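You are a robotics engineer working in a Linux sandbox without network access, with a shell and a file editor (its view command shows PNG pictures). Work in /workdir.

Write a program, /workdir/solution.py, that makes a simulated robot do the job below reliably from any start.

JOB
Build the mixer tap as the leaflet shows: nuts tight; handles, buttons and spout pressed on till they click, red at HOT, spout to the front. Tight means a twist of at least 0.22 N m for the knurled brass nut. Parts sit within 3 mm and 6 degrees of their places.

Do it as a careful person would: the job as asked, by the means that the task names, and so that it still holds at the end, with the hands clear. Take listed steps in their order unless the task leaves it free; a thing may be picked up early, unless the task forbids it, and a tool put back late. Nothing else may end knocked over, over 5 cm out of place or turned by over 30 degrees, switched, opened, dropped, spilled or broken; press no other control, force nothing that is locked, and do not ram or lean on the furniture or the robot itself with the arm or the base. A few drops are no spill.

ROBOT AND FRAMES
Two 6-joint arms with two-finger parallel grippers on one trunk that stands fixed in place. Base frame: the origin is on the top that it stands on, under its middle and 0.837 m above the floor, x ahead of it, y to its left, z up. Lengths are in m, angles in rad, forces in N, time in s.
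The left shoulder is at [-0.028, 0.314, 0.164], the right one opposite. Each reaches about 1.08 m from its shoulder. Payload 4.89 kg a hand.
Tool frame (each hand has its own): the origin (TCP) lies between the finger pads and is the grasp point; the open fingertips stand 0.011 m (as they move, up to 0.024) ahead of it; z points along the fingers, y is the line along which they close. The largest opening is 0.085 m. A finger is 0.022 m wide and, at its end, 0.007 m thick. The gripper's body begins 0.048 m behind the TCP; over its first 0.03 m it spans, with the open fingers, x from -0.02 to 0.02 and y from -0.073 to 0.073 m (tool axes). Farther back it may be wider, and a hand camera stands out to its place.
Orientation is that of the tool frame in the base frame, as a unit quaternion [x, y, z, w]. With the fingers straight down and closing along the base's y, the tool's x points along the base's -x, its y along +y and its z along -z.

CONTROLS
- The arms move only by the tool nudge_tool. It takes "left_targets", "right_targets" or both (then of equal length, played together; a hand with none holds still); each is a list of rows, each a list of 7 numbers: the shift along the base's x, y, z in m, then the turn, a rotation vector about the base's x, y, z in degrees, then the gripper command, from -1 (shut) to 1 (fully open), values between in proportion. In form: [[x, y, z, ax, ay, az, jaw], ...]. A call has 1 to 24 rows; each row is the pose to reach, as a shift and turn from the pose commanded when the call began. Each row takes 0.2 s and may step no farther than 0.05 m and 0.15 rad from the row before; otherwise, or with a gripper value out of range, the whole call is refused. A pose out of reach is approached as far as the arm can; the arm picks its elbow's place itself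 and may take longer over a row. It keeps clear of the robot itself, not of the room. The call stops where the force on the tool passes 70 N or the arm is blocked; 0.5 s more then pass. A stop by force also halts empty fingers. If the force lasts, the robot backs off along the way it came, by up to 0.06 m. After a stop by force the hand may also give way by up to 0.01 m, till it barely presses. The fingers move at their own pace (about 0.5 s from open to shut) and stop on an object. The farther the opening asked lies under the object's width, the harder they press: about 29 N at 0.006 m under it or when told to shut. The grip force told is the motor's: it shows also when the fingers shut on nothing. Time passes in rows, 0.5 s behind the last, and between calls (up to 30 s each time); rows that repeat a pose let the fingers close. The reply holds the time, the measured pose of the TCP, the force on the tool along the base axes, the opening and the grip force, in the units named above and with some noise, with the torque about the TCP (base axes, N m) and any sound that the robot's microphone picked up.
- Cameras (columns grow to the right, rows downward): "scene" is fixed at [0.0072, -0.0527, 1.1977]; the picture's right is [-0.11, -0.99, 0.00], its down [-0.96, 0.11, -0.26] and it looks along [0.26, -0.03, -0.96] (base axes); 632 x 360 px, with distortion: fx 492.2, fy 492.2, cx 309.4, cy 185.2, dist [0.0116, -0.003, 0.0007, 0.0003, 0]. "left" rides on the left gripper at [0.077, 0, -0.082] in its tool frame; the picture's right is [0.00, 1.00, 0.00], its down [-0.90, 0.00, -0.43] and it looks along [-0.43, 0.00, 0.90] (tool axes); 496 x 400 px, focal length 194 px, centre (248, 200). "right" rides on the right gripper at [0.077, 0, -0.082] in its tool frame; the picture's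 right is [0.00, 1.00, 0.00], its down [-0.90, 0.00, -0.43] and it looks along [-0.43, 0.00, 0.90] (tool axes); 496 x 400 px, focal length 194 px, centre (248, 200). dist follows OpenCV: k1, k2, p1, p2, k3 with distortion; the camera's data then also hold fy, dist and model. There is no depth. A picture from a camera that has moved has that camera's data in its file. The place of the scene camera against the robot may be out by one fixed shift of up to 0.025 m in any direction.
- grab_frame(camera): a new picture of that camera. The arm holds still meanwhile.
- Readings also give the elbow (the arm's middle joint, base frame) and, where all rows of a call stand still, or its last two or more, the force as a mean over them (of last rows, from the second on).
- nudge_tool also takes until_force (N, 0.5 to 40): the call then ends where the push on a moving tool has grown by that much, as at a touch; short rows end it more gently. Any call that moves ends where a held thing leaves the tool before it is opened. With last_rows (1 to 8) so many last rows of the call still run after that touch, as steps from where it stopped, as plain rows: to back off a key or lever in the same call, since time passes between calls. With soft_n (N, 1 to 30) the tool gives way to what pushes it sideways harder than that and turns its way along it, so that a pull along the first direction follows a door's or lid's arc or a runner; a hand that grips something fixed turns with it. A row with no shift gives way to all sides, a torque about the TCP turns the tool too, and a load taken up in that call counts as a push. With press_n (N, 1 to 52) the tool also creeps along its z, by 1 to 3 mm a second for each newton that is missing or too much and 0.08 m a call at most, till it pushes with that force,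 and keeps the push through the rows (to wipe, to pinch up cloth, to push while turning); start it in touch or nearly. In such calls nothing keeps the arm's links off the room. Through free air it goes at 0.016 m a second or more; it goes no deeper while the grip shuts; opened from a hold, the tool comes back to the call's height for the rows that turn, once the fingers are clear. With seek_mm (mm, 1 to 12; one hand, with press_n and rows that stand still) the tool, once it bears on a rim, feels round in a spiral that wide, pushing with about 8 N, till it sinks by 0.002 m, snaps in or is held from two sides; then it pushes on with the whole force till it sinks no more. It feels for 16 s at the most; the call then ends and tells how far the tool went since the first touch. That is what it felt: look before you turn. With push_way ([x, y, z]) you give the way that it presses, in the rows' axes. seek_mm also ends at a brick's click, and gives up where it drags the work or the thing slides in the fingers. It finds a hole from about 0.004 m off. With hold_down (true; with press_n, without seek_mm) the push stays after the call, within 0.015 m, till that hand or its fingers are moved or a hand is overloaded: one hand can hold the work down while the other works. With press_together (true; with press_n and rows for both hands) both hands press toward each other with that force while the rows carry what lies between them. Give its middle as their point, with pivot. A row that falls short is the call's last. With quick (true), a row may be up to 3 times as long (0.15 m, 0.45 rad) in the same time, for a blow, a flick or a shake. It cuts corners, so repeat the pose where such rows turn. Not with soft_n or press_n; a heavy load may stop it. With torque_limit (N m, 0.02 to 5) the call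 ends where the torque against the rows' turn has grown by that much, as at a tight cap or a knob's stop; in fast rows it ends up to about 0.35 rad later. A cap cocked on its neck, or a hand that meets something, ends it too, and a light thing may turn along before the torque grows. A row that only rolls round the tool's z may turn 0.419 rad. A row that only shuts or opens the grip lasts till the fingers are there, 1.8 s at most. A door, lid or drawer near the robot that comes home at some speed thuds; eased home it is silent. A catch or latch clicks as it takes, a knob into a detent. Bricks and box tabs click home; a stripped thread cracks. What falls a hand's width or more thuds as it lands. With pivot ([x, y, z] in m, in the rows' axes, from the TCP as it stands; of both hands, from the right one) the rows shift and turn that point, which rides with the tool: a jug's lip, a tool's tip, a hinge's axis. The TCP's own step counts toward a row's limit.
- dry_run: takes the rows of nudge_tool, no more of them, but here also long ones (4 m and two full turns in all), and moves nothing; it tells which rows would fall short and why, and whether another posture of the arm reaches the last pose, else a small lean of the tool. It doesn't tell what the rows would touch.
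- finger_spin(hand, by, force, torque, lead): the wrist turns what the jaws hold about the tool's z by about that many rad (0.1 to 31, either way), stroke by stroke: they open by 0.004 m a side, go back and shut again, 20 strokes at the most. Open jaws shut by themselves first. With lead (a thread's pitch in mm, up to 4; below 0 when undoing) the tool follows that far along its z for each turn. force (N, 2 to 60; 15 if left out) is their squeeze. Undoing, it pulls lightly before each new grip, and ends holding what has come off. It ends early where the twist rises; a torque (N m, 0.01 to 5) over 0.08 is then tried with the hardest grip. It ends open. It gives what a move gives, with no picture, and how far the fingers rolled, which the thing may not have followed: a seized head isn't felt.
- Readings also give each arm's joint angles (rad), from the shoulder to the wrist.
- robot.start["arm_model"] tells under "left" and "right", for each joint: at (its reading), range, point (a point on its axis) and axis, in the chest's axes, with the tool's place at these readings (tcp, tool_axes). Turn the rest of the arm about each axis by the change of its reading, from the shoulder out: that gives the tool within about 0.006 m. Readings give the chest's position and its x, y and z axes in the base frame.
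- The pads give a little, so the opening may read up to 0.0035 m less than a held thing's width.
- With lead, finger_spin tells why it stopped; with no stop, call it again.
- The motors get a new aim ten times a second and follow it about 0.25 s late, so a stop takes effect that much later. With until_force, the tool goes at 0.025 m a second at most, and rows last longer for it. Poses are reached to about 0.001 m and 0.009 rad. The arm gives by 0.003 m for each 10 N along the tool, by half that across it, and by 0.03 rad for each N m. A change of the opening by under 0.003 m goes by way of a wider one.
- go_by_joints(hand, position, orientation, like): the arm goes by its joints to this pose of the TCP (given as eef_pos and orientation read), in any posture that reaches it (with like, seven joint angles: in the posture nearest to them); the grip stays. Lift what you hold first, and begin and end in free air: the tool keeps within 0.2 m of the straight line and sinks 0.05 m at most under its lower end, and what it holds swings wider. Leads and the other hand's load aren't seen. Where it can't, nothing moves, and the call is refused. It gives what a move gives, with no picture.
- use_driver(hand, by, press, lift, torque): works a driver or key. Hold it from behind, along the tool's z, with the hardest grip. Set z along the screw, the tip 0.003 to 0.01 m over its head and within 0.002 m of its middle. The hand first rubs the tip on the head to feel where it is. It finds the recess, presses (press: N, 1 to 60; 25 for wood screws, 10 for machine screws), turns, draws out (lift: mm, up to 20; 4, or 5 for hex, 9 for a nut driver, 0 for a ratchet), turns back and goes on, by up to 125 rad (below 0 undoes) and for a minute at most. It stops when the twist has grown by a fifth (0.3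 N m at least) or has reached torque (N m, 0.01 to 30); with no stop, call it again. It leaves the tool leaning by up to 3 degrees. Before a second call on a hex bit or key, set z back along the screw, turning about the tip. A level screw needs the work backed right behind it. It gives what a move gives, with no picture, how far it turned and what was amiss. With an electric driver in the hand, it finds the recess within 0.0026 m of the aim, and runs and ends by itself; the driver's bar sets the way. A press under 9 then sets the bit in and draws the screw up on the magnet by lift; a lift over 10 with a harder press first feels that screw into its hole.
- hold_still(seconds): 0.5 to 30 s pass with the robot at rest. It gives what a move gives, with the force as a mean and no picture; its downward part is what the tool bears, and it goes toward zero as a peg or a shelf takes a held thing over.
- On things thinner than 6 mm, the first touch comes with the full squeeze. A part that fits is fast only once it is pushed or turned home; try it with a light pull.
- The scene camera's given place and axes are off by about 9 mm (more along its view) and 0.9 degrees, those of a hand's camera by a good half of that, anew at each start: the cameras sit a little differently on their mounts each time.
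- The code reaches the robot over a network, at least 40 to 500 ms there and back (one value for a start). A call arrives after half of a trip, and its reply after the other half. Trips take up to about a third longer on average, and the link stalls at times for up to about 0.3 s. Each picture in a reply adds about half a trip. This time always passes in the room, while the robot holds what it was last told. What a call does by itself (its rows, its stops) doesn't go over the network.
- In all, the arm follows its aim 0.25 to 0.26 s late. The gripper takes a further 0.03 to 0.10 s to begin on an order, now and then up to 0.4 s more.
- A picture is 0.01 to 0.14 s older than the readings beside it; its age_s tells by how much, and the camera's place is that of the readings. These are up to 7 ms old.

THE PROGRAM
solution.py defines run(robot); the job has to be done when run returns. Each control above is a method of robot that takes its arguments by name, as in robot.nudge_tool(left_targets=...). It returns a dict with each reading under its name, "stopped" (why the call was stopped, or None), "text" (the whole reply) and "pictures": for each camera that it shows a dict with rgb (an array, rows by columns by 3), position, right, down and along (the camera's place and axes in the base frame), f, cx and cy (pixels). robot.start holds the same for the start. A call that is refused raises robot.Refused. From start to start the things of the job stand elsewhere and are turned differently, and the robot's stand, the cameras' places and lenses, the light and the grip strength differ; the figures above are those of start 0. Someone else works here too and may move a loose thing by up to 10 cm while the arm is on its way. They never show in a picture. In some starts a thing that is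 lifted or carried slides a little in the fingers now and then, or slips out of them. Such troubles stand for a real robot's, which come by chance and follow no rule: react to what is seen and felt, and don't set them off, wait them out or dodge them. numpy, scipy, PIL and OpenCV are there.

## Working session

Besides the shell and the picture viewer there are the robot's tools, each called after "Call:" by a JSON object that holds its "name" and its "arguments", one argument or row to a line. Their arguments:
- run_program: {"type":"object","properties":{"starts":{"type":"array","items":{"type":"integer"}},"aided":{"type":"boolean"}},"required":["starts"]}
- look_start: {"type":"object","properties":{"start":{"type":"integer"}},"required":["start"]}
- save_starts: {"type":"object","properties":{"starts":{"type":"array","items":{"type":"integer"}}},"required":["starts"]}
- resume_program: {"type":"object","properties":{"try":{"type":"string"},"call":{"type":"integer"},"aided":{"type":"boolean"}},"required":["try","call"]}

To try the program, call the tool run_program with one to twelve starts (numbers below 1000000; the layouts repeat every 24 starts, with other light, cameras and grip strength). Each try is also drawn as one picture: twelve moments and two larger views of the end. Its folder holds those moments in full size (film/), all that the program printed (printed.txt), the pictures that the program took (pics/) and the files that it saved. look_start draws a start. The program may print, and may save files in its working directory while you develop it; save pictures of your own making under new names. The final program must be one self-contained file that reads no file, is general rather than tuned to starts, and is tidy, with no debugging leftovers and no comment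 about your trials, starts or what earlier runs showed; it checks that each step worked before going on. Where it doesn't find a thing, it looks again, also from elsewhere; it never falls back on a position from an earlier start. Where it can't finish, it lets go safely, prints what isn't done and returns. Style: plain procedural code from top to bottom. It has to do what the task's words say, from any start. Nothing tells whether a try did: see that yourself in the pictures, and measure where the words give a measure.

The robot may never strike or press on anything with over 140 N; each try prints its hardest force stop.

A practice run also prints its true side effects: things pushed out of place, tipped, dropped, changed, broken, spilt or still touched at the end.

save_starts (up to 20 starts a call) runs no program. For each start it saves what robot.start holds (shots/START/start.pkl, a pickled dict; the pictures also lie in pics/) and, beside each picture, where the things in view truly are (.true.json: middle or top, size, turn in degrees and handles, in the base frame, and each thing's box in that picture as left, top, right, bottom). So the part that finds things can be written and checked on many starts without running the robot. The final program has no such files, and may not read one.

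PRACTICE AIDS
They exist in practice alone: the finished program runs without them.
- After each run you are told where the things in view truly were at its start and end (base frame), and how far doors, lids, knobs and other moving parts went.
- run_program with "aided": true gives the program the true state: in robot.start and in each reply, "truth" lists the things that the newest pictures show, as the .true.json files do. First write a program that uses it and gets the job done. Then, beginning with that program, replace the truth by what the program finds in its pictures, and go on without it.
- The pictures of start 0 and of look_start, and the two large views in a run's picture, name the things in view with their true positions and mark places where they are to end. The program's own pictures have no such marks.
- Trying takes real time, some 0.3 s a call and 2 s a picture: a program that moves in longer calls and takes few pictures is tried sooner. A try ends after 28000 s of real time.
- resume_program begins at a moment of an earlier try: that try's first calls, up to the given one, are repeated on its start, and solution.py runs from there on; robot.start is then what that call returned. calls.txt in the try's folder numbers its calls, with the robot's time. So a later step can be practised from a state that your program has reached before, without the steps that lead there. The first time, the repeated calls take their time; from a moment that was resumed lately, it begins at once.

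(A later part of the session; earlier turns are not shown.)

```bash
cd /workdir && cat src/j_grip.py
```

```text
# ---------------------------------------------------------------- choosing a grip

# For each kind (mm): its width in the fingers, how near to its foot they may come, and the top of the band that they can hold.
GRIPS = {kind: np.array(measures) * MM for kind, measures in {
    "seal": (18, 1.5, 3.5), "cartridge": (17.8, 12.5, 26), "riser": (15, 55, 100), "nut": (35.4, 3, 15), "cover": (44, 5, 19),
    "handle": (37, 9, 22), "hub": (18, 0, 9), "red button": (17.6, 2.5, 9), "blue button": (17.6, 2.5, 9), "spring": (24, 30, 60),
    "collar": (28, 2.5, 10), "spout": (16, 52, 85)}.items()}
ENOUGH_ROOM, LEAST_ROOM, RELEASE, MOST_LEAN = 0.005, 0.002, 0.009, 62 * DEG
# The tilts (degrees) at which a part may be let go, with their drawbacks: it stands, drops onto its foot, or lies ready to be stood up.
LAYINGS = {"cartridge": [(0, 0)], "riser": [(0, 0)], "spring": [(0, 0)], "spout": [], "handle": [(0, 0), (16, 0.001), (62, 0.01), (78, 0.011)]}
SQUAT_LAYINGS = [(0, 0), (15, 0.0005), (32, 0.0015), (78, 0.01), (93, 0.011)]


def hold_for(part):
    """What the fingers take hold of: the part, or the hub of a handle that lies upside down."""
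    return "hub" if part.kind == "handle" and tilt_of(part.axes) > 100 * DEG else part.kind


def grip_poses(hold, lean, ahead, rise, step=15):
    """Tool poses in a part's frame, from each side that it allows; the fingertips' middle is ahead of its axis by so much."""
    width, low, _ = GRIPS[hold]
    between_arms = range(45, 360, 90)
    sides = np.array({"handle": between_arms, "hub": between_arms, "spout": (0, 180, 90, 270)}.get(hold, range(0, 360, step))) * DEG
    tools = pointing(sides, lean)
    tips = heading(sides) * ahead * np.sign(lean) + UP * (low + rise + PAD_HALF_WIDTH * abs(np.sin(lean)))
    return tips - tools[..., 2] * tip_reach(width), tools


def grips_for(part, deep=False):
    """The ways to hold a part as (drawback, lean, ahead, rise), best first; if deep, also those that reach past its foot.

    The drawback counts against the room round the hand.
    """
    width, low, top = GRIPS[hold_for(part)]
    axis, tilt, grips = np.arange(low, top, 0.2 * MM)[:, None] * UP, tilt_of(part.axes), []
    leans = np.array([0, 7, 15, 25, 35, 45, 60, 75, 90, 105, 120, 135, 180]) * DEG
    for lean, ahead, rise in itertools.product([*leans, *-leans[1:-1]], np.array([0, 3.5, 7] + [-3.5] * deep) * MM,
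                                               np.array([0, 3, 12] + [-3, -6, -9] * deep) * MM):
        tcps, tools = grip_poses(hold_for(part), lean, ahead, rise)
        on_pad = (axis - tcps[0]) @ tools[0]
        held = ((abs(on_pad[:, 0]) < PAD_HALF_WIDTH) & (on_pad[:, 2] < tip_reach(width))).sum() * 0.2 * MM / min(top - low, 0.012)
        slant = abs(abs(lean) - tilt)
        if held > 0.4 and (lean or not ahead) and slant < MOST_LEAN:
            awkward = 0.003 * slant ** (2 if tilt > 1 else 1) + 0.006 * abs(lean) * (hold_for(part) == "handle") + 0.0003 * (lean < 0)
            grips.append((awkward + 0.003 * (1 - min(held, 1)) + 0.05 * (abs(ahead) + abs(rise)), lean, ahead, rise))
    return sorted(grips)


def room_for(hand, joints, width, parts):
    """For each posture, the room round the hand and the arm; -1 where it meets the robot."""
    return np.where(robot_gap(hand, joints, width, PARKED[other(hand)]) > 0, scene_gap(hand, joints, width, parts), -1)


def obstacles(parts, handled):
    """These things; those being handled are known best, so the hand may come nearer to them."""
    shrunk = [thing(part.kind, part.origin, part.axes) for part in handled]
    for part in shrunk:
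        part.shape = SimpleNamespace(**{**vars(part.shape), "balls": part.shape.balls - [0, 0, 0, 0.003]})
    return [part for part in parts if not any(part is each for each in handled)] + shrunk


def approaches(hand, part, poses, width, parts, height=0.08):
    """These grips on a part, each with the arm's posture and the least room on the way straight down from this much higher."""
    axes = frame_about(part.axes[:, 2]) if is_round(part) else part.axes
    tcps, tools, rises = part.origin + poses[0] @ axes.T, axes @ poses[1], np.array([0, 0.01, 0.025, *np.linspace(0.045, height, 3)])
    joints = joints_for(hand, tcps[:, None] + rises[:, None] * UP, np.repeat(tools[:, None], len(rises), 1))
    fair = (abs(np.diff(joints, axis=1)) < 0.6).all((1, 2)) & (tools[:, 2, 2] < np.where(tcps[:, 2] > 0.17, 0.05, -0.45))
    rooms = np.where(fair & (abs(tools[:, 2, 1]) < (0.18 if is_round(part) else 0.55)), 2 * ENOUGH_ROOM, -1.0)
    for k in range(len(rises)):
        clear = rooms > LEAST_ROOM
        if clear.any():
            rooms[clear] = np.minimum(rooms[clear], room_for(hand, joints[clear, k], width, parts))
    return SimpleNamespace(tcps=tcps, tools=tools, rolls=np.nan_to_num(joints[:, 0, 5]), joints=np.nan_to_num(joints[:, 0]),
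                           rooms=np.where(rooms > LEAST_ROOM, rooms, -1))


def stack_under(place):
    return [part for part in now.tap[1:] if length(level(part.origin - place)) < 0.02]


def top_over(place):
    """The height of what stands at a place."""
    return max([place[2]] + [part.origin[2] + part.shape.height for part in stack_under(place)])


def holds(part, deep=False):
    """Each way to hold a part with each hand and opening, as (drawback, hand, opening, grip)."""
    width = GRIPS[hold_for(part)][0]
    return [(drawback + 0.0005 * (hand != now.busy) + 0.0015 * (spare < 0.01), hand, width + spare, tuple(grip))
            for drawback, *grip in grips_for(part, deep) for hand in (now.busy, other(now.busy)) for spare in (0.014, 0.008)]


def ways_to_take(part, hand, opening, grip):
    """The approaches to a part in this grip; the room counts for less where one like it has failed."""
    ways = approaches(hand, part, grip_poses(hold_for(part), *grip), opening, obstacles(things(), [part]))
    for tcp, tool in now.failed:
        alike = (length(ways.tcps - tcp) < 0.012) & (dot(ways.tools, tool).sum(1) > 2.8)
        ways.rooms[alike] = np.minimum(ways.rooms[alike], ENOUGH_ROOM) - 0.004
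    return ways


def ways_to_seat(hand, poses, seat, parts):
    drop = max(0.08, top_over(seat.origin) + 0.03 - seat.origin[2])
    return approaches(hand, shifted(seat, 0.002 * UP), poses, GRIPS[seat.kind][0] + RELEASE, obstacles(parts, stack_under(seat.origin)), drop)


def plan_fitting(part, seat):
    """The hand, opening and tool poses with the most room for taking a part up and putting it on its seat; None if there are none."""
    best, least = None, -0.1
    for drawback, hand, opening, grip in holds(part):
        drawback += 0.02 * max(abs(grip[0]) - MOST_LEAN, 0)
        if ENOUGH_ROOM - drawback <= least or abs(grip[0]) > (91 * DEG if part.kind == "spout" else MOST_LEAN):
            continue
        takes = ways_to_take(part, hand, opening, grip)
        if takes.rooms.max() - drawback <= least:
            continue
        puts = ways_to_seat(hand, grip_poses(part.kind, *grip), seat, without(things(), part))
        rooms = np.minimum(takes.rooms[:, None], puts.rooms)
        if part.kind == "spout":
            rooms = np.where(np.eye(4), rooms - [0, 0.0005, 0.003, 0.003], -1)
        rolls = abs(takes.rolls[:, None] - puts.rolls) + abs(takes.rolls[:, None] - joints_of(hand)[5])
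        merits = 5 * np.minimum(rooms, ENOUGH_ROOM) + takes.rooms[:, None] + puts.rooms - 0.0005 * rolls
        i, j = np.unravel_index(merits.argmax(), merits.shape)
        if min(rooms[i, j], ENOUGH_ROOM) - drawback > least:
            least = min(rooms[i, j], ENOUGH_ROOM) - drawback
            best = SimpleNamespace(part=part, hand=hand, opening=opening, grip=grip, merit=least, tcp=takes.tcps[i], tool=takes.tools[i],
                                   last_tool=puts.tools[j], to_seat=True)
    return best


def free_spots(part):
    """Clear, flat places between the tray and the tap or on the tray, the roomier and nearer first."""
    corners = now.tray.origin + (now.tray.shape.slab * [[1, 1, 0], [-1, 1, 0], [-1, -1, 0], [1, -1, 0]]) @ now.tray.axes.T
    hull = cv2.convexHull(np.float32([*corners, now.tap[0].origin])[:, :2].copy())
    spots = np.array([cell for cell in CELLS[::4, ::4].reshape(-1, 3) if cv2.pointPolygonTest(hull, tuple(cell[:2]), True) > 0.02])
    balls = balls_of(without(things(), part))
    gaps = cdist(spots[:, :2], balls[:, :2]) - balls[:, 3]
    merits = np.minimum(gaps.min(1), 0.045) + 0.3 * np.minimum(gaps[:, balls[:, 2] > 0.02].min(1), 0.1) - 0.03 * length(spots - part.origin)
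    merits[(gaps.min(1) < 0.024) | on_slab(now.tap[0], spots) | (room_gap(spots + 0.1 * UP) < 0.08)] = -1
    chosen = []
    for k in np.argsort(-merits):
        if merits[k] > -1 and len(chosen) < 4 and all(length(level(spots[k] - spot)) > 0.05 for spot in chosen):
            chosen.append(spots[k] + ground_height(spots[k]) * UP)
    return chosen


def ways_to_lay(hand, load, width, lean, spot, parts):
    """The approaches, one for each heading, that put a load's middle on a spot with the tool at this lean; and how far it then drops."""
    tools, balls = pointing(np.arange(24) * 15 * DEG, lean), balls_of([load])
    bottom, tips = (balls[:, :3] @ tools[0, 2] - balls[:, 3]).min(), (hand_corners(width) @ tools[0, 2]).min()
    height = -min(bottom, tips - 0.002)
    ways = approaches(hand, thing(load.kind, spot), (height * UP - level(tools @ middle_of(load)), tools), width + 0.014, parts)
    cramped = ball_gap(carried(ways.tcps, tools, balls[:, :3]), balls[:, 3], balls_near(parts, spot[None], 0.12)) < 0.008
    ways.rooms[cramped], ways.drop = -1, height + bottom
    return ways


def room_to_stand_up(lying, spot, parts):
    """For parts that lie on a spot with their tops toward these headings, whether a hand can come at them from that side."""
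    tools = pointing(lying, -50 * DEG)
    poses = 0.012 * UP - tools[..., 2] * 0.024, tools
    return np.any([approaches(hand, thing("seal", spot), poses, 0.05, parts).rooms > 0 for hand in HANDS], 0)


def plan_relay(part):
    """A move that stands an awkward part on a free spot, or else lays it there so that it can be stood up next; None if there is none."""
    tilt, spots, parts, width = tilt_of(part.axes), free_spots(part), without(things(), part), GRIPS[hold_for(part)][0]
    layings = [(end * DEG, cost) for end, cost in LAYINGS.get(part.kind, SQUAT_LAYINGS) if end == 0 or end * DEG < tilt - 0.25 * (end > 45)]
    layings += [(tilt, 0.02)] * bool(tilt > 0.7)
    options = [(drawback + cost + 0.003 * (abs(grip[0]) - end) ** 2, np.copysign(1, grip[0]) * (abs(grip[0]) - end), end, hand, opening, grip)
               for drawback, hand, opening, grip in holds(part, bool(part.shape.height < 0.04)) for end, cost in layings]
    best, least, known = None, -0.1, {}
    for drawback, lean, end, hand, opening, grip in sorted(options):
        if ENOUGH_ROOM - drawback <= least or abs(lean) > MOST_LEAN:
            continue
        if (hand, opening, grip) not in known:
            known[hand, opening, grip] = ways_to_take(part, hand, opening, grip)
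        takes = known[hand, opening, grip]
        i = (takes.rooms - 0.0002 * abs(takes.rolls - joints_of(hand)[5])).argmax()
        load = shifted(part, -takes.tools[i].T @ takes.tcps[i], takes.tools[i].T)
        for spot in spots:
            if min(takes.rooms[i], ENOUGH_ROOM) - drawback > least:
                puts = ways_to_lay(hand, load, width, lean, spot, parts)
                if 0.7 < end < 2 and puts.rooms.max() > 0:
                    puts.rooms[~room_to_stand_up(bearing(puts.tools @ load.axes[:, 2]), spot, parts)] = -1
                j = (puts.rooms - 0.0005 * abs(puts.rolls - takes.rolls[i])).argmax()
                merit = min(takes.rooms[i], puts.rooms[j], ENOUGH_ROOM) - drawback - 0.2 * puts.drop
                if merit > least:
                    least, best = merit + 0.0005, SimpleNamespace(part=part, hand=hand, opening=opening, grip=grip, to_seat=False,
                                                                  tcp=takes.tcps[i], tool=takes.tools[i], last_tcp=puts.tcps[j], last_tool=puts.tools[j])
    return best


def plan_dragging(part):
    """For a part that the fingers can't get round: a hand's pose with the shut fingertips on it, and a shift that frees it."""
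    balls, parts, shifts = balls_of([part]), without(things(), part), ring(0.04, 0, 16)
    tops = balls[:, :3] + balls[:, 3:] * UP
    tops = tops[tops[:, 2] > tops[:, 2].max() - 0.005]
    top = tops.mean(0) if is_round(part) else tops[length(level(tops - middle_of(part))).argmin()]
    around = balls_of(parts)
    around = around[around[:, 2] > balls[:, 2].min() + 0.002]
    gaps = np.array([ball_gap(balls[:, :3] + share * shifts[:, None], balls[:, 3], around) for share in (0.15, 0.5, 1)]).T
    merits = np.minimum(gaps, [0.003, 0.005, 0.04]) @ [5, 3, 1] - 0.2 * length(top + shifts - (now.tray.origin + now.tap[0].origin) / 2)
    for shift, lean, hand in itertools.product(shifts[np.argsort(-merits)[:8]], np.array([0, 15, -15]) * DEG, (now.busy, other(now.busy))):
        tools = pointing(np.arange(24) * 15 * DEG, lean)
        poses = PAD_HALF_WIDTH * abs(np.sin(lean)) * UP - tools[..., 2] * tip_reach(0), tools
        ways = [approaches(hand, thing("seal", top + share * shift), poses, 0, parts) for share in (0, 0.5, 1)]
        rooms = np.min([way.rooms for way in ways], 0)
        best = (rooms - 0.0005 * abs(ways[0].rolls - joints_of(hand)[5])).argmax()
        if rooms[best] > 0:
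            return SimpleNamespace(part=part, hand=hand, tcp=ways[0].tcps[best], tool=tools[best], shift=shift)
    return None


def plan_turning(nut):
    """The hand and the tool poses round a nut's foot, clockwise, of the longest stroke that there is room for."""
    best, most, parts = None, 0, obstacles(things(), stack_under(nut.origin)[:1] + [nut])
    for lean, hand in itertools.product(np.array([0, 27, 35, -27, -35]) * DEG, (now.busy, other(now.busy))):
        ease = 1 - 0.3 * abs(lean) - 0.1 * (hand != now.busy)
        if 11 * ease > most:
            tcps, tools = grip_poses("nut", lean, 0.004, 0, step=10)
            ways = approaches(hand, nut, (tcps[::-1], tools[::-1]), GRIPS["nut"][0] + RELEASE, parts, top_over(nut.origin) - 0.03)
            roomy = ways.rooms > 0.0035
            onward = roomy & np.roll(roomy, -1) & (abs(np.roll(ways.joints, -1, 0) - ways.joints) < 0.45).all(1)
            counts = np.array([np.append(np.roll(onward, -first), False).argmin() for first in range(36)])
            first, count = counts.argmax(), counts.max()
            if count >= 4 and min(count, 11) * ease > most:
                stroke = (first + max(count - 12, 0) // 2 + np.arange(min(count, 12) + 1)) % 36
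                most, best = min(count, 11) * ease, (hand, ways.tcps[stroke] - nut.origin, ways.tools[stroke])
    if not best:
        raise Trouble("there is no room to turn the nut")
    return best
```

```bash
cd /workdir && cat src/k_steps.py src/z_run.py
```

```text
# ---------------------------------------------------------------- taking and setting down

def look_closer(hand, plan):
    """The part as the hand sees it from over its place."""
    view, others, flat = view_from(hand, plan.tcp, plan.tool), without(things(), plan.part), abs(plan.part.axes[2, 2]) > 0.995
    hinges = [] if is_round(plan.part) and flat else [UP]
    guesses = [plan.part] + [upended(plan.part)] * bool(flat and rests_upended(plan.part))
    fits = [fit([view], slide([view], [guess], [EX, EY], 0.004, others), [EX, EY], hinges, others) for guess in guesses]
    mistaken = fits[-1][1] > fits[0][1] + 0.025
    (part,), score = fits[-1 if mistaken else 0]
    now.loose = without(now.loose, plan.part)
    if score < 0.85 * LEAST_LIKENESS[part.kind][0] or colour_match([view], part) < 0.15 * LEAST_LIKENESS[part.kind][1]:
        now.lost_at, now.mirages = middle_of(part), now.mirages + [plan.part]
        raise Trouble(f"the {part.kind} is not where it was")
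    now.loose.append(part)
    if mistaken:
        raise Trouble(f"the {part.kind} lies the other way up")
    return part


def take(plan):
    hand, hold = plan.hand, hold_for(plan.part)
    width, now.jaw[hand] = GRIPS[hold][0], plan.opening
    now.failed.append((plan.tcp, plan.tool))
    part = look_closer(hand, plan)
    spin = part.axes @ plan.part.axes.T
    plan.tcp, plan.tool = part.origin + spin @ (plan.tcp - plan.part.origin), spin @ plan.tool
    now.plan, now.lost_at, plan.part = plan, middle_of(part), part
    straight(hand, level(plan.tcp) + now.aim[hand][0] * UP, plan.tool)
    come_down(hand, plan.tcp, plan.tool)
    set_jaw(hand, 0)
    if not -0.0045 < width_of(hand) - width < (0.0095 if hold == "handle" and not plan.to_seat else 0.0035):
        let_go(hand, max(plan.opening, width_of(hand) + RELEASE))
        raise Trouble(f"the fingers did not get the {part.kind}")
    tcp, tool = pose_of(hand)
    load = shifted(part, -tool.T @ tcp, tool.T)
    load = shifted(load, np.zeros(3), turn(turn_between(load.axes, plan.tool.T @ part.axes) * [1, 0, 1]), tip_reach(width) * UP)
    now.loose, now.load, now.lost_at = without(now.loose, part), shifted(load, -load.origin * EY), None
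    now.failed.pop()
    straight(hand, now.aim[hand][0] + 0.02 * UP, step=0.005)


def let_go(hand, opening):
    now.load = None
    set_jaw(hand, opening)
    lift_clear(hand)


def tool_for(goal, tool):
    """The tool's axes, near to these, in which it holds its load as the goal stands."""
    tool = Rotation.align_vectors(goal.axes[None, :, 2], (tool @ now.load.axes)[None, :, 2])[0].as_matrix() @ tool
    if not is_round(goal):
        x = goal.axes.T @ tool @ now.load.axes[:, 0]
        tool = turn(-goal.axes[:, 2] * wrap(bearing(x), np.pi / 2)) @ tool
    return tool


def refit_load(view):
    """Follows the held part where the view clearly shows that it has slid down or swung in the fingers. Tells whether it has."""
    (held,), view.held = view.held, []
    pads, hinge, (_, low, top) = view.tcp + 0.018 * view.tool[:, 2], view.tool[:, 1], GRIPS[held.kind]
    if held.kind == "spout":
        (held,), _ = fit([view], slide([view], [held], [UP], 0.003), [UP], [hinge, held.axes[:, 2]], about=pads)
    choices = [(fit([view], [held], [], blurs=(0.7,))[1] + 0.11, held)]
    for swing, drop in itertools.product(np.arange(-42, 43, 14) * DEG, np.arange(0, min(top - low, 0.021), 0.005)):
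        if held.kind != "seal" and (not swing or drop < 0.006):
            guess = shifted(held, -drop * UP, turn(hinge * swing), pads)
            (part,), score = fit([view], slide([view], [guess], [UP], 0.003), [UP], [hinge] * bool(swing), about=pads)
            if length(part.origin - held.origin) > 0.0022 or length(turn_between(part.axes, held.axes)) > 0.1:
                choices.append((score - 0.1 * bool(swing), part))
    view.held = [max(choices, key=lambda choice: choice[0])[1]]
    now.load = shifted(view.held[0], -view.tool.T @ view.tcp, view.tool.T)
    return view.held[0] is not held


def set_down(hand, tcp, tool):
    """Lowers the load toward this pose till it touches, and lets go."""
    go(hand, tcp, tool)
    if straight(hand, tcp + 0.008 * UP, step=0.004, until_force=3):
        straight(hand, tcp - 0.008 * UP, step=0.0012, until_force=2.5)
    ease_off(hand)
    part = held_part(hand)
    now.loose.append(part)
    now.lost_at = middle_of(part)
    let_go(hand, width_of(hand) + 0.014)


def put_aside(hand):
    """Stands the load on a free spot, as nearly upright as the arm can; failing that, and a spout, it goes back to where it was taken."""
    upright = np.arctan2(-now.load.axes[0, 2], -now.load.axes[2, 2])
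    spots = free_spots(held_part(hand)) if now.load.kind != "spout" and abs(upright) < np.pi / 2 else []
    for share, spot in itertools.product((1, 0.5, 0), spots):
        ways = ways_to_lay(hand, now.load, width_of(hand), share * upright, spot, things())
        best = (ways.rooms - 0.0005 * abs(ways.rolls - joints_of(hand)[5])).argmax()
        if ways.rooms[best] > 0:
            return set_down(hand, ways.tcps[best], ways.tools[best])
    tool = tool_for(now.plan.part, now.plan.tool)
    set_down(hand, now.plan.part.origin - tool @ now.load.origin, tool)


def drag(plan):
    hand, now.jaw[plan.hand] = plan.hand, 0.0
    part = look_closer(hand, plan)
    tcp, now.lost_at = plan.tcp + part.origin - plan.part.origin, middle_of(part) + plan.shift / 2
    come_down(hand, tcp + 0.008 * UP, plan.tool)
    if not straight(hand, tcp - 0.008 * UP, step=0.0012, until_force=3):
        press(hand, 6)
        straight(hand, now.aim[hand][0] + plan.shift, step=0.004, until_force=9)
        now.loose = without(now.loose, part) + [shifted(part, level(pose_of(hand)[0] - tcp))]
    lift_clear(hand)


def look_for_lost():
    """Looks at the place where something has moved or gone, if there is one."""
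    place, now.lost_at = now.lost_at, None
    if place is not None:
        look_again(place, views_round(place))


# ---------------------------------------------------------------- the job

HOT, MIDDLE, COLD = 1, 2, 3
STATION_NAMES = {HOT: "at HOT", MIDDLE: "in the middle", COLD: "at COLD"}
STEPS = [("seal", HOT), ("seal", MIDDLE), ("seal", COLD), ("cartridge", HOT), ("cartridge", COLD), ("riser", MIDDLE),
         ("nut", HOT), ("nut", COLD), ("nut", MIDDLE), ("cover", HOT), ("cover", COLD), ("handle", HOT), ("handle", COLD),
         ("red button", HOT), ("blue button", COLD), ("spring", MIDDLE), ("collar", MIDDLE), ("spout", MIDDLE)]
# For each kind, heights of its foot (mm): under which it has passed all rims, where the fingers let go, where it ends; and the push (N).
SEATS = {kind: np.array(measures) * [MM, MM, MM, 1] for kind, measures in {
    "seal": (58.7, 55.5, 42, 0), "cartridge": (52, 48, 48, 14), "riser": (52, 48, 48, 14), "nut": (56, 53, 48.5, 5),
    "cover": (50, 46, 46, 5), "handle": (88, 82, 82, 10), "red button": (109, 105, 105, 10), "blue button": (109, 105, 105, 10),
    "spring": (67.7, 63.5, 63.5, 0), "collar": (127.7, 123.5, 123.5, 0), "spout": (144, 134, 134, 12)}.items()}
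# The least likeness of a fitted part's edges and of its colour.
SEATED_LIKENESS = {"cartridge": (0.52, 0.3), "riser": (0.5, 0.1), "nut": (0.58, 0.45), "cover": (0.35, 0.25), "handle": (0.27, 0.2),
                   "red button": (0.5, 0.15), "blue button": (0.5, 0.15), "spring": (0.36, 0.1), "collar": (0.42, 0.1), "spout": (0.33, 0.2)}
CLICKING = ("handle", "red button", "blue button", "spout")
ASIDES = np.vstack([ring(radius * MM, 0, count)[np.arange(count) * 4 % count] for radius, count in ((1.1, 7), (2.3, 11), (3.7, 13))])
THREAD_PITCH, TIGHT, AMPLY_TIGHT, TIGHTEST = 0.0015, 0.22, 0.29, 0.34


def seat_of(kind, station, height):
    axes = now.tap[0].axes @ turn(UP * -np.pi / 2 * (kind == "spout"))
    return thing(kind, level(now.tap[station].origin) + height * UP, axes)


def fitted(kind, station):
    return next((part for part in stack_under(now.tap[station].origin) if part.kind == kind), None)


def views_of_station(station):
    place = level(now.tap[station].origin)
    return views_round(place + top_over(place) * UP)


def perched(views, kind, station):
    """A part that the views show on its station, seated or hanging higher up; None if they show none."""
    heights = np.arange(SEATS[kind][2], top_over(level(now.tap[station].origin)) + 0.004, 0.005)
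    found = [measure(views, seat_of(kind, station, height), now.tap) for height in heights]
    found = [(sureness(views, part, score), part) for part, score in found if part.origin[2] > 0.04 and not overlap(part, now.tap)]
    sure, part = max(found, key=lambda pair: pair[0], default=(0, None))
    return part if sure > 0.9 else None


def look_on_station(kind, station):
    """Looks whether a part that is nowhere else has fallen onto its station."""
    views, seat = views_of_station(station), seat_of(kind, station, SEATS[kind][2])
    if views and kind == "seal":
        now.tap += [seat] * bool(seal_shows(views, seat))
    elif views:
        now.loose += filter(None, [perched(views, kind, station)])


def fetch(kind, station):
    """Takes up a part of this kind in a grip that it can be fitted from; one that lies on the tap goes first.

    An awkward part is first set down elsewhere, or dragged clear.
    """
    for _ in range(6):
        if not loose(kind):
            survey()
        parts = [part for part in loose(kind) if on_slab(now.tap[0], middle_of(part))] or loose(kind)
        seat = seat_of(kind, station, SEATS[kind][1])
        plans = [plan_fitting(part, seat) for part in parts if tilt_of(part.axes) < 4 * DEG or kind == "spout"]
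        if any(plans):
            return take(max(filter(None, plans), key=lambda plan: plan.merit))
        if plan := next(filter(None, map(plan_relay, sorted(parts, key=lambda part: tilt_of(part.axes)))), None):
            take(plan)
            set_down(plan.hand, plan.last_tcp, plan.last_tool)
        elif plan := next(filter(None, map(plan_dragging, parts)), None):
            drag(plan)
        else:
            break
        look_for_lost()
    now.loose, now.mirages = [part for part in now.loose if part.kind != kind], []
    raise Trouble(f"no {kind} can be got hold of")


def sight_tap(view):
    if not refit_tap([view]):
        now.lost_at = now.tap[0].origin
        raise Trouble("the tap is not where it was")


def guide_at(view, station):
    """The part at a station whose axis the next one has to follow, as this view shows it."""
    guide = fitted("riser", station) or fitted("cartridge", station) or now.tap[station]
    others = without(now.tap, guide)
    if guide.kind == "riser":
        (seen,), score = fit([view], [guide], [], [EX, EY], others, (3, 1.5, 1, 0.7), guide.origin)
    elif fitted("nut", station):
        return now.tap[station]
    else:
        (seen,), score = fit([view], [guide], [EX, EY], [], others)
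    return seen if score > 0.35 else guide


def sight_station(hand, seat, station):
    """Looks past the load at its station, and gives the part there that is to guide it."""
    tool, place = now.plan.last_tool, now.tap[station].origin
    foot = level(place) + (top_over(place) + 0.02) * UP - 0.03 * unit(level(tool[:, 0]))
    view = view_from(hand, foot - tool @ now.load.origin, tool)
    if refit_load(view):
        tool = seat.axes.T @ tool_for(seat, tool)
        if ways_to_seat(hand, (-(tool @ now.load.origin)[None], tool[None]), seat, things()).rooms[0] < 0:
            now.plan.to_seat = False
            raise Trouble(f"the {seat.kind} has shifted too far in the fingers")
    sight_tap(view)
    return guide_at(view, station)


def lower_onto(hand, tool, guide, station):
    """Lowers the load along its guide till it has passed all rims. Where it bears on one, it is lifted and tried a little to the side."""
    kind, socket = now.load.kind, level(now.tap[station].origin)
    passed, seated, _, push = SEATS[kind]

    def tcp_at(height):
        along = guide.origin + guide.axes[:, 2] * (height - guide.origin[2])
        return ((along + socket + height * UP) / 2 if kind == "nut" and height < 0.075 else along) - tool @ now.load.origin

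    go(hand, tcp_at(top_over(socket)), tool)
    come_down(hand, tcp_at(top_over(socket) + 0.003), tool)
    lowest, centre, aside, asides = 1.0, np.zeros(3), np.zeros(3), list(ASIDES)
    for _ in range(36 if kind == "spout" else 22):
        if straight(hand, tcp_at(seated - (0.005 if kind in CLICKING else 0.009)) + centre + aside, tool, step=0.0012, until_force=3.5) and kind not in CLICKING:
            raise Trouble(f"the {kind} met no seat")
        if push and not now.clicked:
            press(hand, push)
        height, force = held_part(hand).origin[2], force_on(hand)
        if height < passed or now.clicked:
            return
        if height < lowest - 0.002:
            lowest, centre, aside, asides = height, centre + aside, np.zeros(3), list(ASIDES)
        if force[2] < 2 and length(level(force)) > 1.8:
            centre += 0.0006 * unit(level(force))
        elif force[2] > push / 2 or not push:
            if not asides:
                break
            aside = asides.pop(0)
            lifted = level(now.aim[hand][0]) + tcp_at(height + 0.003) * UP
            play(hand, [(lifted, tool)] + [(tcp_at(height + 0.003) + centre + aside, tool)] * 2)
    raise Trouble(f"the {kind} does not go down to its seat")


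def press_home(hand, opening):
    """Presses the load on till it clicks and stays so when the fingers open; where it sticks, it is gripped anew."""
    kind = now.load.kind
    for push in (10, 15, 21, 12, 18, 24):
        press(hand, push)
        if not now.clicked or kind != "handle":  # fingers that open from that width draw back, and pull unless the push stays on
            ease_off(hand)
        if now.clicked or push > 20:
            was_clicked = now.clicked
            set_jaw(hand, opening)
            if now.clicked:
                return
            straight(hand, now.aim[hand][0] + (GIVE * push if was_clicked else 0.002) * UP)
            set_jaw(hand, 0)
    raise Trouble(f"the {kind} does not click on")


def fit_part(kind, station):
    if not now.load:
        fetch(kind, station)
    hand, opening = now.busy, GRIPS[kind][0] + RELEASE
    guide = sight_station(hand, seat_of(kind, station, SEATS[kind][1]), station)
    seat, now.clicked = seat_of(kind, station, SEATS[kind][1 if kind == "nut" else 2]), False
    lower_onto(hand, tool_for(seat, now.plan.last_tool), guide, station)
    if kind in CLICKING:
        press_home(hand, opening)
    else:
        ease_off(hand)
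    now.tap.append(seat)
    let_go(hand, opening)


def seal_shows(views, seal):
    """Whether a seal's colour shows in the part of its socket's bore that the views see."""
    points, reds = level(seal.origin) + ring(0.0065, 0.048, 24), []
    for view in views:
        at_rim = points + (view.place - points) * 0.008 / (view.place[2] - 0.048)
        shown = in_sight(view, points) & (length(level(at_rim - seal.origin)) < 0.0097)
        reds += list((sample(view.planes, project(view, points)[None])[0] - now.tint[view.hand])[shown, 1])
    return len(reds) > 3 and np.median(reds) > 0.6


def shows_seated(views, kind, station):
    refit_tap(views)
    part = fitted(kind, station)
    if kind == "seal":
        return seal_shows(views, part)
    others, (edges, colour) = without(now.tap, part), SEATED_LIKENESS[kind]
    (seen,), score = fit(views, slide(views, [part], [UP], 0.003, others), [UP], [], others)
    return score > edges and abs(seen.origin[2] - part.origin[2]) < (0.004 if kind == "nut" else 0.0028) and colour_match(views, seen) > colour


def check_seated(kind, station):
    """Looks whether a fitted part is in its place; if it does not show there and turns up elsewhere, it counts as loose again."""
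    if shows_seated([take_view(now.busy)], kind, station):
        return
    views = views_of_station(station)
    if not views or shows_seated(views, kind, station):
        return
    part, wanting = fitted(kind, station), missing(kind)
    now.tap = without(now.tap, part)
    seen = kind != "seal" and perched(views, kind, station)
    if not seen:
        look_again(part.origin, views)
    elif length(seen.origin - part.origin) > 0.004 or tilt_of(seen.axes) > 7 * DEG:
        now.loose.append(seen)
    if missing(kind) <= wanting:
        raise Trouble(f"the {kind} has not stayed in its place")
    if not seen:
        print(f"The {kind} {STATION_NAMES[station]} was felt to seat, but does not show well.")
    now.tap.append(seat_of(kind, station, part.origin[2]))


def twist_on(hand, axis):
    """The torque about the upright through this point with which the fingers turn clockwise."""
    return now.reading[hand + "_torque"][2] + np.cross(pose_of(hand)[0] - axis, force_on(hand))[2]


def tighten(station):
    """Runs the nut down stroke by stroke, then twists it a little at a time till it bears the twist asked for."""
    hand, tcps, tools = plan_turning(fitted("nut", station))
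    width, sweep, sink = GRIPS["nut"][0], (len(tcps) - 1) * 10 * DEG, THREAD_PITCH / (2 * np.pi)
    now.jaw[hand] = width + RELEASE
    sight_tap(view_from(hand, fitted("nut", station).origin + tcps[0], tools[0]))
    nut = fitted("nut", station)
    foot, turned, twists = nut.origin.copy(), 0.0, []
    come_down(hand, foot + tcps[0], tools[0])

    def arc(start, end, step, sink=0.0):
        angles = np.linspace(start, end, int(np.ceil(abs(end - start) / step)) + 1)
        return [(foot + turn(-UP * angle) @ tcps[0] - UP * sink * (angle - start), turn(-UP * angle) @ tools[0]) for angle in angles[1:]]

    def stroke(snug):
        """Grips, turns, lets go and turns back. Gives the angle turned and the most twist that the nut bore at rest."""
        now.jaw[hand], most = 0.0, 0.0
        if snug:
            stay(hand, 2)
            for pose in arc(0, min(sweep, 44 * DEG), 4 * DEG):
                if most < TIGHTEST:
                    play(hand, [pose] * 3)
                    most = max(most, twist_on(hand, foot))
        else:
            play(hand, [now.aim[hand]] + arc(0, sweep, 7.6 * DEG, sink), torque_limit=0.15)
        angle, force, held = -turn_between(tools[0], pose_of(hand)[1])[2], level(force_on(hand)), width_of(hand)
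        foot[:] += force * 0.0001 * (length(force) > 4) - UP * sink * angle * (foot[2] > SEATS["nut"][2])
        nut.origin[2], now.jaw[hand] = foot[2], width + RELEASE
        play(hand, [now.aim[hand]] + arc(angle, 0, 14 * DEG) + [(foot + tcps[0], tools[0])], quick=True)
        if abs(held - width) > 0.004:
            raise Trouble("the fingers did not get the nut")
        return angle, most

    snug = False
    while max(twists, default=0) < (AMPLY_TIGHT if len(twists) < 4 else TIGHT + 0.02):
        if turned > 12 * np.pi or len(twists) > 7:
            raise Trouble("the nut does not get tight")
        angle, twist = stroke(snug)
        turned, twists = turned + max(angle, 0.3), twists + [twist] * bool(twist > 0.12)
        snug = twist > 0.12 if snug else angle < sweep - 6 * DEG
    nut.origin[2] = SEATS["nut"][2]
    lift_clear(hand)


def begin(robot):
    now.robot, now.reading, now.busy = robot, robot.start, "left"
    now.load, now.plan, now.lost_at, now.clicked = None, None, None, False
    now.aim = {hand: pose_of(hand) for hand in HANDS}
    now.jaw = {hand: FULL_OPENING for hand in HANDS}
    now.mount = {hand: np.zeros(6) for hand in HANDS}
    now.tray, now.tap, now.loose, now.tint = None, [], [], {}
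    now.failed, now.mirages, now.chance = [], [], np.random.default_rng(0)
    now.leaflet = leaflet_block(np.array([0.49, -0.2, 0]), 0.7)


def free_hand(keep_load):
    """Takes the hand up out of the work; a load that is not to be kept is put aside."""
    hand = now.busy
    if not now.load and now.jaw[hand] == 0:
        set_jaw(hand, max(width_of(hand) + RELEASE, 0.03))
    lift_clear(hand)
    if now.load and not (keep_load and abs(width_of(hand) - GRIPS[now.load.kind][0]) < 0.0045 and now.plan.to_seat):
        put_aside(hand)


def persist(step, *arguments):
    """Tries a step till it works, freeing the hand and looking about before each new try."""
    for attempt in range(12):
        try:
            if attempt:
                free_hand(attempt % 3)
                look_for_lost()
            return step(*arguments)
        except (Trouble, ArithmeticError, LookupError, ValueError, cv2.error) as trouble:
            last = trouble
    raise Trouble(last)


def do_step(kind, station):
    if not fitted(kind, station) and missing(kind) and not now.load:
        look_on_station(kind, station)
    if not fitted(kind, station):
        fit_part(kind, station)
    check_seated(kind, station)
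    if kind == "nut":
        tighten(station)
        check_seated(kind, station)


def clear_hands():
    free_hand(False)
    park(now.busy)


def run(robot):
    begin(robot)
    to_do = list(STEPS)
    try:
        persist(survey)
        while to_do:
            persist(do_step, *to_do[0])
            to_do.pop(0)
        print("The tap is built.")
    except Trouble as trouble:
        print(f"Stopped, as {trouble}. Not done:", ", ".join(f"{kind} {STATION_NAMES[station]}" for kind, station in to_do))
    try:
        persist(clear_hands)
    except Trouble as trouble:
        print(f"The hands are not clear, as {trouble}.")
```

```bash
cd /workdir && cat src/f_cam.py src/g_fit.py src/i_look.py
```

```text
# ---------------------------------------------------------------- pictures

CAMERA_PLACE, CAMERA_AXES = np.array([0.077, 0, -0.082]), turn(EY * -25.5 * DEG) @ turn(UP * np.pi / 2)
# The edges that show on a finger, in mm from the middle of its pad's tip.
FINGER_EDGES = [[(-11, 0.1, -12), (-11, 0.1, -34)], [(11, 1.55, -8), (11, 1.55, -32)], [(8, 0.8, 0.35), (8, 5, 0.35)]]


def make_view(hand, picture, tcp, tool, width, robot_balls):
    """A hand camera's picture with its colour planes, their slopes and the hand's pose."""
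    logs = cv2.GaussianBlur(np.log(picture["rgb"].astype(np.float32) + 10), (0, 0), 0.6)
    red, green, blue = cv2.split(logs)
    planes = cv2.merge([(red + green + blue) / 3, 1.5 * (red - green), 1.5 * (green - blue)])
    place, axes = tcp + tool @ CAMERA_PLACE, tool @ CAMERA_AXES
    return SimpleNamespace(planes=planes, du=cv2.Sobel(planes, -1, 1, 0, scale=1 / 8), dv=cv2.Sobel(planes, -1, 0, 1, scale=1 / 8),
                           f=picture["f"], centre=np.array([picture["cx"], picture["cy"]]) - 0.5, given=(place, axes),
                           place=place, axes=axes, tcp=tcp, tool=tool, width=width, robot=robot_balls, hand=hand,
                           held=[], cells=None, edges=None)


def correct_view(view, mount):
    place, axes = view.given
    view.place, view.axes = place + axes @ mount[:3] * MM, axes @ turn(mount[3:] * DEG)
    return view


def project(view, points):
    local = (points - view.place) @ view.axes
    return view.centre + view.f * local[..., :2] / np.maximum(local[..., 2:], 0.01)


def rays(view, pixels):
    flat = (pixels - view.centre) / view.f
    return np.concatenate([flat, np.ones_like(flat[..., :1])], -1) @ view.axes.T


def sample(image, pixels):
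    grid = pixels.reshape(-1, pixels.shape[-2], 2).astype(np.float32)
    values = cv2.remap(image, grid, None, cv2.INTER_LINEAR, borderMode=cv2.BORDER_REPLICATE)
    return values.reshape(pixels.shape[:-1] + image.shape[2:])


def in_sight(view, points, margin=MM):
    """Which points lie in the picture and are not hidden by the robot."""
    pixels = project(view, points)
    clear = ((pixels > 2) & (pixels < np.array(view.planes.shape[1::-1]) - 3)).all(-1)
    eye, way = (view.place - view.tcp) @ view.tool, (points - view.place) @ view.tool + 1e-9
    low, high = (corners[:6] for corners in hand_boxes(view.width))
    for mirror in ([1, 1, 1], [1, -1, 1]):
        a, b = (((corners * mirror - eye) / way[..., None, :]) for corners in (low - margin, high + margin))
        enter, leave = np.minimum(a, b).max(-1), np.maximum(a, b).min(-1)
        clear &= ~((enter < leave) & (enter < 1) & (leave > 0)).any(-1)
    centres, radii = view.robot[:, :3] - view.place, view.robot[:, 3]
    passing = unit(points - view.place) @ centres.T
    hit = (dot(centres, centres) - passing ** 2 < radii ** 2) & (passing > 0) & (passing < length(points - view.place)[..., None])
    return clear & ~hit.any(-1)


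def keypoints(view):
    grey = view.planes[..., 0]
    grey = np.clip(128 + 170 * (grey - cv2.GaussianBlur(grey, (0, 0), 12)), 0, 255).astype(np.uint8)
    points, marks = cv2.SIFT_create(2000, contrastThreshold=0.02, enable_precise_upscale=True).detectAndCompute(grey, None)
    pixels = np.array([p.pt for p in points])
    keep = in_sight(view, view.place + rays(view, pixels), 0.006)
    flat = np.column_stack([(pixels - view.centre) / view.f, np.ones(len(pixels))])
    return flat[keep], np.sqrt(marks / marks.sum(1, keepdims=True))[keep]


def finger_edges(views, mount):
    """Points on the edges of the open fingers as the first view has them, the pixels where they show, and the edges' normals."""
    view, width = correct_view(views[0], mount), np.mean([view.width for view in views])
    lines = [(spread(line, 2) * MM + [0, width / 2, tip_reach(width)]) * [1, side, 1] for line in FINGER_EDGES for side in (1, -1)]
    lines = [view.tcp + line @ view.tool.T for line in lines]
    normals = np.vstack([unit(np.gradient(project(view, line), axis=0))[:, ::-1] * [1, -1] for line in lines])
    points, offsets = np.vstack(lines), np.arange(-3, 3.1, 0.25)
    grey = np.exp(np.median([view.planes[..., 0] for view in views], 0))
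    across = project(view, points)[:, None] + normals[:, None] * offsets[:, None]
    weights = (sample(grey, across + normals[:, None] / 2) - sample(grey, across - normals[:, None] / 2)) ** 4 + 1e-9
    return points, project(view, points) + normals * (weights @ offsets / weights.sum(1))[:, None], normals


def calibrate(views):
    """How a hand camera really sits (mm, degrees), by the room and the open fingers; and the points matched."""
    found = [keypoints(view) for view in views]
    pairs = [(i, j, found[i][0][a.queryIdx], found[j][0][a.trainIdx])
             for i, j in itertools.combinations(range(len(views)), 2)
             for a, b in cv2.BFMatcher().knnMatch(found[i][1], found[j][1], k=2) if a.distance < 0.8 * b.distance]
    first, second, flat_a, flat_b = (np.array(column) for column in zip(*pairs))
    places, axes = (np.array([view.given[k] for view in views]) for k in (0, 1))

    def meet(mount):
        """How far (px) the two rays of each match miss each other, where they meet, how far off, and px per m of depth."""
        eyes, looks = places + axes @ mount[:3] * MM, axes @ turn(mount[3:] * DEG)
        a, b = np.einsum("nij,nj->ni", looks[first], flat_a), np.einsum("nij,nj->ni", looks[second], flat_b)
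        base, normal = eyes[second] - eyes[first], np.cross(a, b)
        s, t = (dot(np.cross(base, way), normal) / dot(normal, normal) for way in (b, a))
        points, scale = (eyes[first] + a * s[:, None] + eyes[second] + b * t[:, None]) / 2, views[0].f / np.hypot(s, t)
        return dot(base, unit(normal)) * scale, points, np.minimum(s, t), length(normal) * scale

    def misfit(mount, good, on_top):
        gaps, points, _, parallax = meet(mount)
        return np.concatenate([gaps[good], 0.7 * (points[:, 2] * parallax)[on_top], mount[:3] * 0.02, mount[3:] * 0.1,
                               2 * dot(project(correct_view(views[0], mount), on_fingers) - shown, normals)])

    mount, on_fingers, shown, normals = np.zeros(6), np.zeros((0, 3)), np.zeros((0, 2)), np.zeros((0, 2))
    for gate, soft in ((15, 4), (4, 1), (1.5, 0.3), (1.5, 0.5), (1, 0.3)):
        gaps, points, depth, parallax = meet(mount)
        good = (abs(gaps) < gate) & (depth > 0.07) & (depth < 0.7) & (points[:, 2] > -0.03)
        on_top = good & (points[:, 0] < 0.13) & (abs(points[:, 2]) < 0.004) & (gate < 2)
        mount = least_squares(misfit, mount, loss="cauchy", f_scale=soft, args=(good, on_top)).x
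        if gate < 2:
            on_fingers, shown, normals = finger_edges(views, mount)
    gaps, points, depth, parallax = meet(mount)
    return mount, points[good & (abs(gaps) < 0.5) & (parallax > 120)]


def take_view(hand):
    call("hold_still", seconds=0.5)
    picture = call("grab_frame", camera=hand)["pictures"][hand]
    arms = [with_radius(arm_balls(arm_chain(side, joints_of(side))[0]), ARM_BALLS[:, 2] - 0.004) for side in (hand, other(hand))]
    robot_balls = np.vstack([arms[0][~WRIST], arms[1], trunk_balls()[:11] - [0, 0, 0, 0.016]])
    view = correct_view(make_view(hand, picture, *pose_of(hand), width_of(hand), robot_balls), now.mount[hand])
    view.held = [held_part(hand)] if now.load else []
    return view


# ---------------------------------------------------------------- fitting outlines to pictures

def hidden_by(part, points, eye):
    """Which points the part hides from the eye."""
    way, size = unit(eye - points), part.shape.size
    passing = dot(middle_of(part) - points, way)
    near = (length(points + way * passing[:, None] - middle_of(part)) < size) & (passing > -size)
    hidden = np.zeros(len(points), bool)
    if near.any() and part.kind != "tray":
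        steps = np.maximum(passing[near, None] + np.arange(-size, size, 0.001 + size / 40), 0.0015)
        march = points[near, None] + way[near, None] * steps[..., None]
        hidden[near] = inside(part.shape, (march - part.origin) @ part.axes, 0.6 * MM).any(1)
    return hidden


def edge_lines(view, part):
    """The lines in space along which a part may show an edge in this view."""
    lines = []
    for piece in part.shape.pieces:
        points = part.origin + (piece[:, None, :1] * ring(1, 0) + piece[:, None, 1:] * UP).reshape(-1, 3) @ part.axes.T
        hull = cv2.convexHull(project(view, points).astype(np.float32), returnPoints=False)[:, 0]
        lines.append(points[[*hull, hull[0]]])
    lines += [part.origin + np.vstack([loop, loop[:1]]) @ part.axes.T for loop in part.shape.loops]
    for a, b, radius in part.shape.rods:
        a, b = part.origin + part.axes @ a, part.origin + part.axes @ b
        sight = unit((a + b) / 2 - view.place)
        if length(b - a) < MM:
            lines.append(a + ring(radius, 0, 24)[[*range(24), 0]] @ frame_about(sight).T)
        else:
            lines += [np.array([a, b]) + side * radius * unit(np.cross(sight, b - a)) for side in (1, -1)]
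    return lines


def outline(view, parts, others=(), rough=False):
    """Points on the edges that the parts show in this view, with the edges' normals in the picture; if rough, also some hidden ones."""
    points, steps = [], []
    for line in (line for part in parts for line in edge_lines(view, part)):
        way = np.concatenate([[0], np.cumsum(length(np.diff(project(view, line), axis=0)))])
        at = np.linspace(0, way[-1], int(np.clip(way[-1] / 2.5, min(len(line), 8), 90)) + 1)
        even = np.column_stack([np.interp(at, way, column) for column in line.T])
        points.append((even[1:] + even[:-1]) / 2)
        steps.append(np.diff(even, axis=0))
    points, steps = np.vstack(points), np.vstack(steps)
    keep = np.ones(len(points), bool) if rough else in_sight(view, points)
    for part in [] if rough and parts[0].shape.rods else [*parts, *others]:
        keep[keep] = ~hidden_by(part, points[keep], view.place)
    along = unit(project(view, points + steps / 2) - project(view, points - steps / 2))
    return points[keep], along[keep, ::-1] * [1, -1]


def edge_evidence(views, parts, others, pivot, reach):
    """How clearly an edge shows at each offset (px) from each outline point, and how a shift or turn moves the point."""
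    offsets = np.arange(-reach, reach + 0.1, 0.5)
    others = [part for part in others if length(middle_of(part) - pivot) < parts[0].shape.size + part.shape.size + 0.06]
    profiles, slopes = [np.zeros((0, len(offsets)))], [np.zeros((0, 6))]
    for view in views:
        points, normals = outline(view, parts, [*others, *view.held])
        if len(points):
            pixels = project(view, points)
            across = pixels[:, None] + normals[:, None] * offsets[:, None]
            du, dv, nu, nv = sample(view.du, across), sample(view.dv, across), normals[:, :1, None], normals[:, 1:, None]
            profiles.append(np.maximum(length(du * nu + dv * nv) - 1.5 * length(dv * nu - du * nv), 0))
            shift = np.column_stack([dot(project(view, points + way * 1e-4) - pixels, normals) * 1e4 for way in np.eye(3)])
            slopes.append(np.column_stack([shift, np.cross(points - pivot, shift)]))
    return offsets, np.vstack(profiles), np.vstack(slopes)


def slide(views, parts, ways, reach, others=()):
    """The parts, shifted along the ways by up to the reach to where their outlines lie best on edges."""
    pivot = middle_of(parts[0])
    scale = views[0].f / min(length(view.place - pivot) for view in views)
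    steps = np.linspace(-reach, reach, 2 * int(np.clip(reach * scale * 1.3, 2, 14 if len(ways) < 3 else 6)) + 1)
    shifts = np.array(list(itertools.product(steps, repeat=len(ways)))) @ np.array(ways)
    offsets, profiles, slopes = edge_evidence(views, parts, others, pivot, np.ceil(1.7 * reach * scale) + 2)
    if len(profiles) < 12:
        return parts
    index = np.clip(np.rint((shifts @ slopes[:, :3].T - offsets[0]) * 2).astype(int), 0, len(offsets) - 1)
    scores = (profiles / (profiles + 0.05))[np.arange(len(profiles)), index].mean(1)
    return [shifted(part, shifts[scores.argmax()]) for part in parts]


def fit(views, parts, ways, hinges=(), others=(), blurs=(1.5, 1.0, 0.7), about=None):
    """The parts, moved as one along the ways and about the hinges till their outlines lie on edges, and how well they do."""
    freedoms = np.array([[*way * MM, 0, 0, 0] for way in ways] + [[0, 0, 0, *hinge * 0.03] for hinge in hinges]).reshape(-1, 6)
    for blur in blurs:
        pivot = middle_of(parts[0]) if about is None else about
        offsets, profiles, slopes = edge_evidence(views, parts, others, pivot, np.ceil(3 * blur) + 1)
        if len(profiles) < 12:
            return parts, 0.0
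        slopes, amount = slopes @ freedoms.T, np.zeros(len(freedoms))
        weights = (profiles / (profiles.max(1, keepdims=True) + 0.03)) ** 2
        for _ in range(12):
            pull = weights * np.exp(-0.5 * ((offsets - (slopes @ amount)[:, None]) / blur) ** 2)
            amount = np.linalg.solve(slopes.T @ (slopes * pull.sum(1)[:, None]) + 0.02 * np.eye(len(amount)), slopes.T @ (pull @ offsets))
        twist = amount @ freedoms
        parts = [shifted(part, twist[:3], turn(twist[3:]), pivot) for part in parts]
    clarity = (profiles * (abs(offsets - (slopes @ amount)[:, None]) <= 0.75)).max(1)
    return parts, (clarity / (clarity + 0.05)).mean()


# ---------------------------------------------------------------- keeping track of things

def loose(kind):
    return [part for part in now.loose if part.kind == kind]


def missing(kind):
    """How many parts of this kind are still to be fitted and have no known place."""
    wanted = sum(step[0] == kind for step in STEPS)
    return wanted - sum(part.kind == kind for part in things() + [now.load] * bool(now.load))


def moved_with(parts, before, after):
    return [shifted(part, after.origin - before.origin, after.axes @ before.axes.T, before.origin) for part in parts]


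def refit_tap(views):
    """Follows the tap where it has slid a little. Tells whether it is there."""
    tap = slide(views, now.tap, [EX, EY], 0.005)
    tap, score = fit(views, tap, [EX, EY], [UP], blurs=(2, 1, 0.7))
    if score > 0.4:
        now.tap = tap
    return score > 0.4


def refit_tray(views):
    """Follows the tray, and what lies on it, where it has clearly slid. Tells whether it is there."""
    before = fit(views, [now.tray], [], blurs=(0.7,))[1]
    (tray,), score = fit(views, slide(views, [now.tray], [EX, EY], 0.008), [EX, EY], [UP], blurs=(3, 1.5, 1, 0.7))
    if score > max(before + 0.08, 0.3):
        now.loose = [moved_with([part], now.tray, tray)[0] if on_slab(now.tray, middle_of(part)) else part for part in now.loose]
        now.tray = tray
    return max(before, score) > 0.3


def take_stock(views, bar, place=None):
    """Measures anew the loose parts that the views show, all or those near a place, and takes in missing ones that are surer than the bar.

    Gives the hunches: what looks like a missing part, but not surely enough.
    """
    sight, hunches = sum(cell_worth(view) for view in views), []
    for part in now.loose:
        middle = middle_of(part)
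        if at_cells(sight, middle[None])[0] > 1.2 and (place is None or length(level(middle - place)) < 0.1):
            now.loose, near = without(now.loose, part), best_views(views, middle)
            part, score = measure(near, part, things())
            now.loose += [part] * bool(sureness(near, part, score) > 0.9)
    open_top = (room_gap(CELLS + 0.01 * UP) > 0) & (length(CELLS[..., None, :] - trunk_balls()[[0, 4, 8], :3]).min(-1) > 0.08)
    for kind in filter(missing, RESTS):
        found = find_parts(views, kind, missing(kind), (sight > 0.3) & open_top)
        now.loose += [part for sure, part in found if sure > bar][:missing(kind)]
        hunches += [part for sure, part in found if sure <= bar][:3]
    return hunches


def survey(earlier=()):
    """Looks over the whole top with both hands' cameras, then closely at each hunch.

    The first time, it also finds how the cameras sit, and the leaflet.
    """
    views = {hand: look_over(hand) for hand in ([now.busy] if now.load else ["right", "left"])}
    if not now.tint:
        points, tint = [], {}
        for hand in HANDS:
            now.mount[hand], matched = calibrate(views[hand])
            tint[hand] = counter_tint([correct_view(view, now.mount[hand]) for view in views[hand]])
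            points.append(matched)
        now.tint, now.leaflet = tint, find_leaflet(np.vstack(points))
    views = sum(views.values(), list(earlier))
    if not now.tray or not refit_tray(views):
        now.tray = find_tray(views)
    if not now.tap:
        now.tap = find_body(views)
    elif not refit_tap(best_views(views, now.tap[0].origin)):
        now.tap = moved_with(now.tap, now.tap[0], find_body(views)[0])
    for hunch in take_stock(views, 1.0):
        close = views_round(middle_of(hunch)) if missing(hunch.kind) else []
        if close:
            take_stock(close, 0.9, middle_of(hunch))


def look_again(place, views):
    """Takes stock of a place by these views of it; if a thing is then missing, looks over the whole top."""
    near = lambda part, reach: length(level(part.origin - place)) < reach
    if views and (not near(now.tray, 0.2) or refit_tray(views)) and (not near(now.tap[0], 0.15) or refit_tap(views)):
        take_stock(views, 1.15, place)
        if not any(map(missing, RESTS)):
            return
    survey(views)


def view_from(hand, tcp, tool):
    """A view from this pose, or from as near over it as there is room."""
    go(hand, tcp, tool)
    return take_view(hand)


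def views_from(hand, tcp, tool):
    """The view from this pose in a list, which is empty if the hand does not get there."""
    try:
        return [view_from(hand, tcp, tool)]
    except Trouble:
        lift_clear(now.busy)
        return []


def views_round(place, count=4):
    """Views of a place from several sides, by whichever hand gets there."""
    views, yaws = [], bearing(now.aim[now.busy][1][:, 0]) + np.pi + np.array([0, 90, 180, 270, 45, 135, 225, 315]) * DEG
    for hand, (back, height), yaw in itertools.product([now.busy] + [other(now.busy)] * (not now.load), [(0.04, 0.15), (0.09, 0.2)], yaws):
        tcp, tool = level(place) - back * heading(yaw) + max(height, place[2] + 0.08) * UP, pointing(yaw)
        joints = joints_for(hand, tcp, tool)[None]
        if len(views) < count and not np.isnan(joints[0, 0]) and room_for(hand, joints, FULL_OPENING, [])[0] > 0.015:
            views += views_from(hand, tcp, tool)
    return views
```

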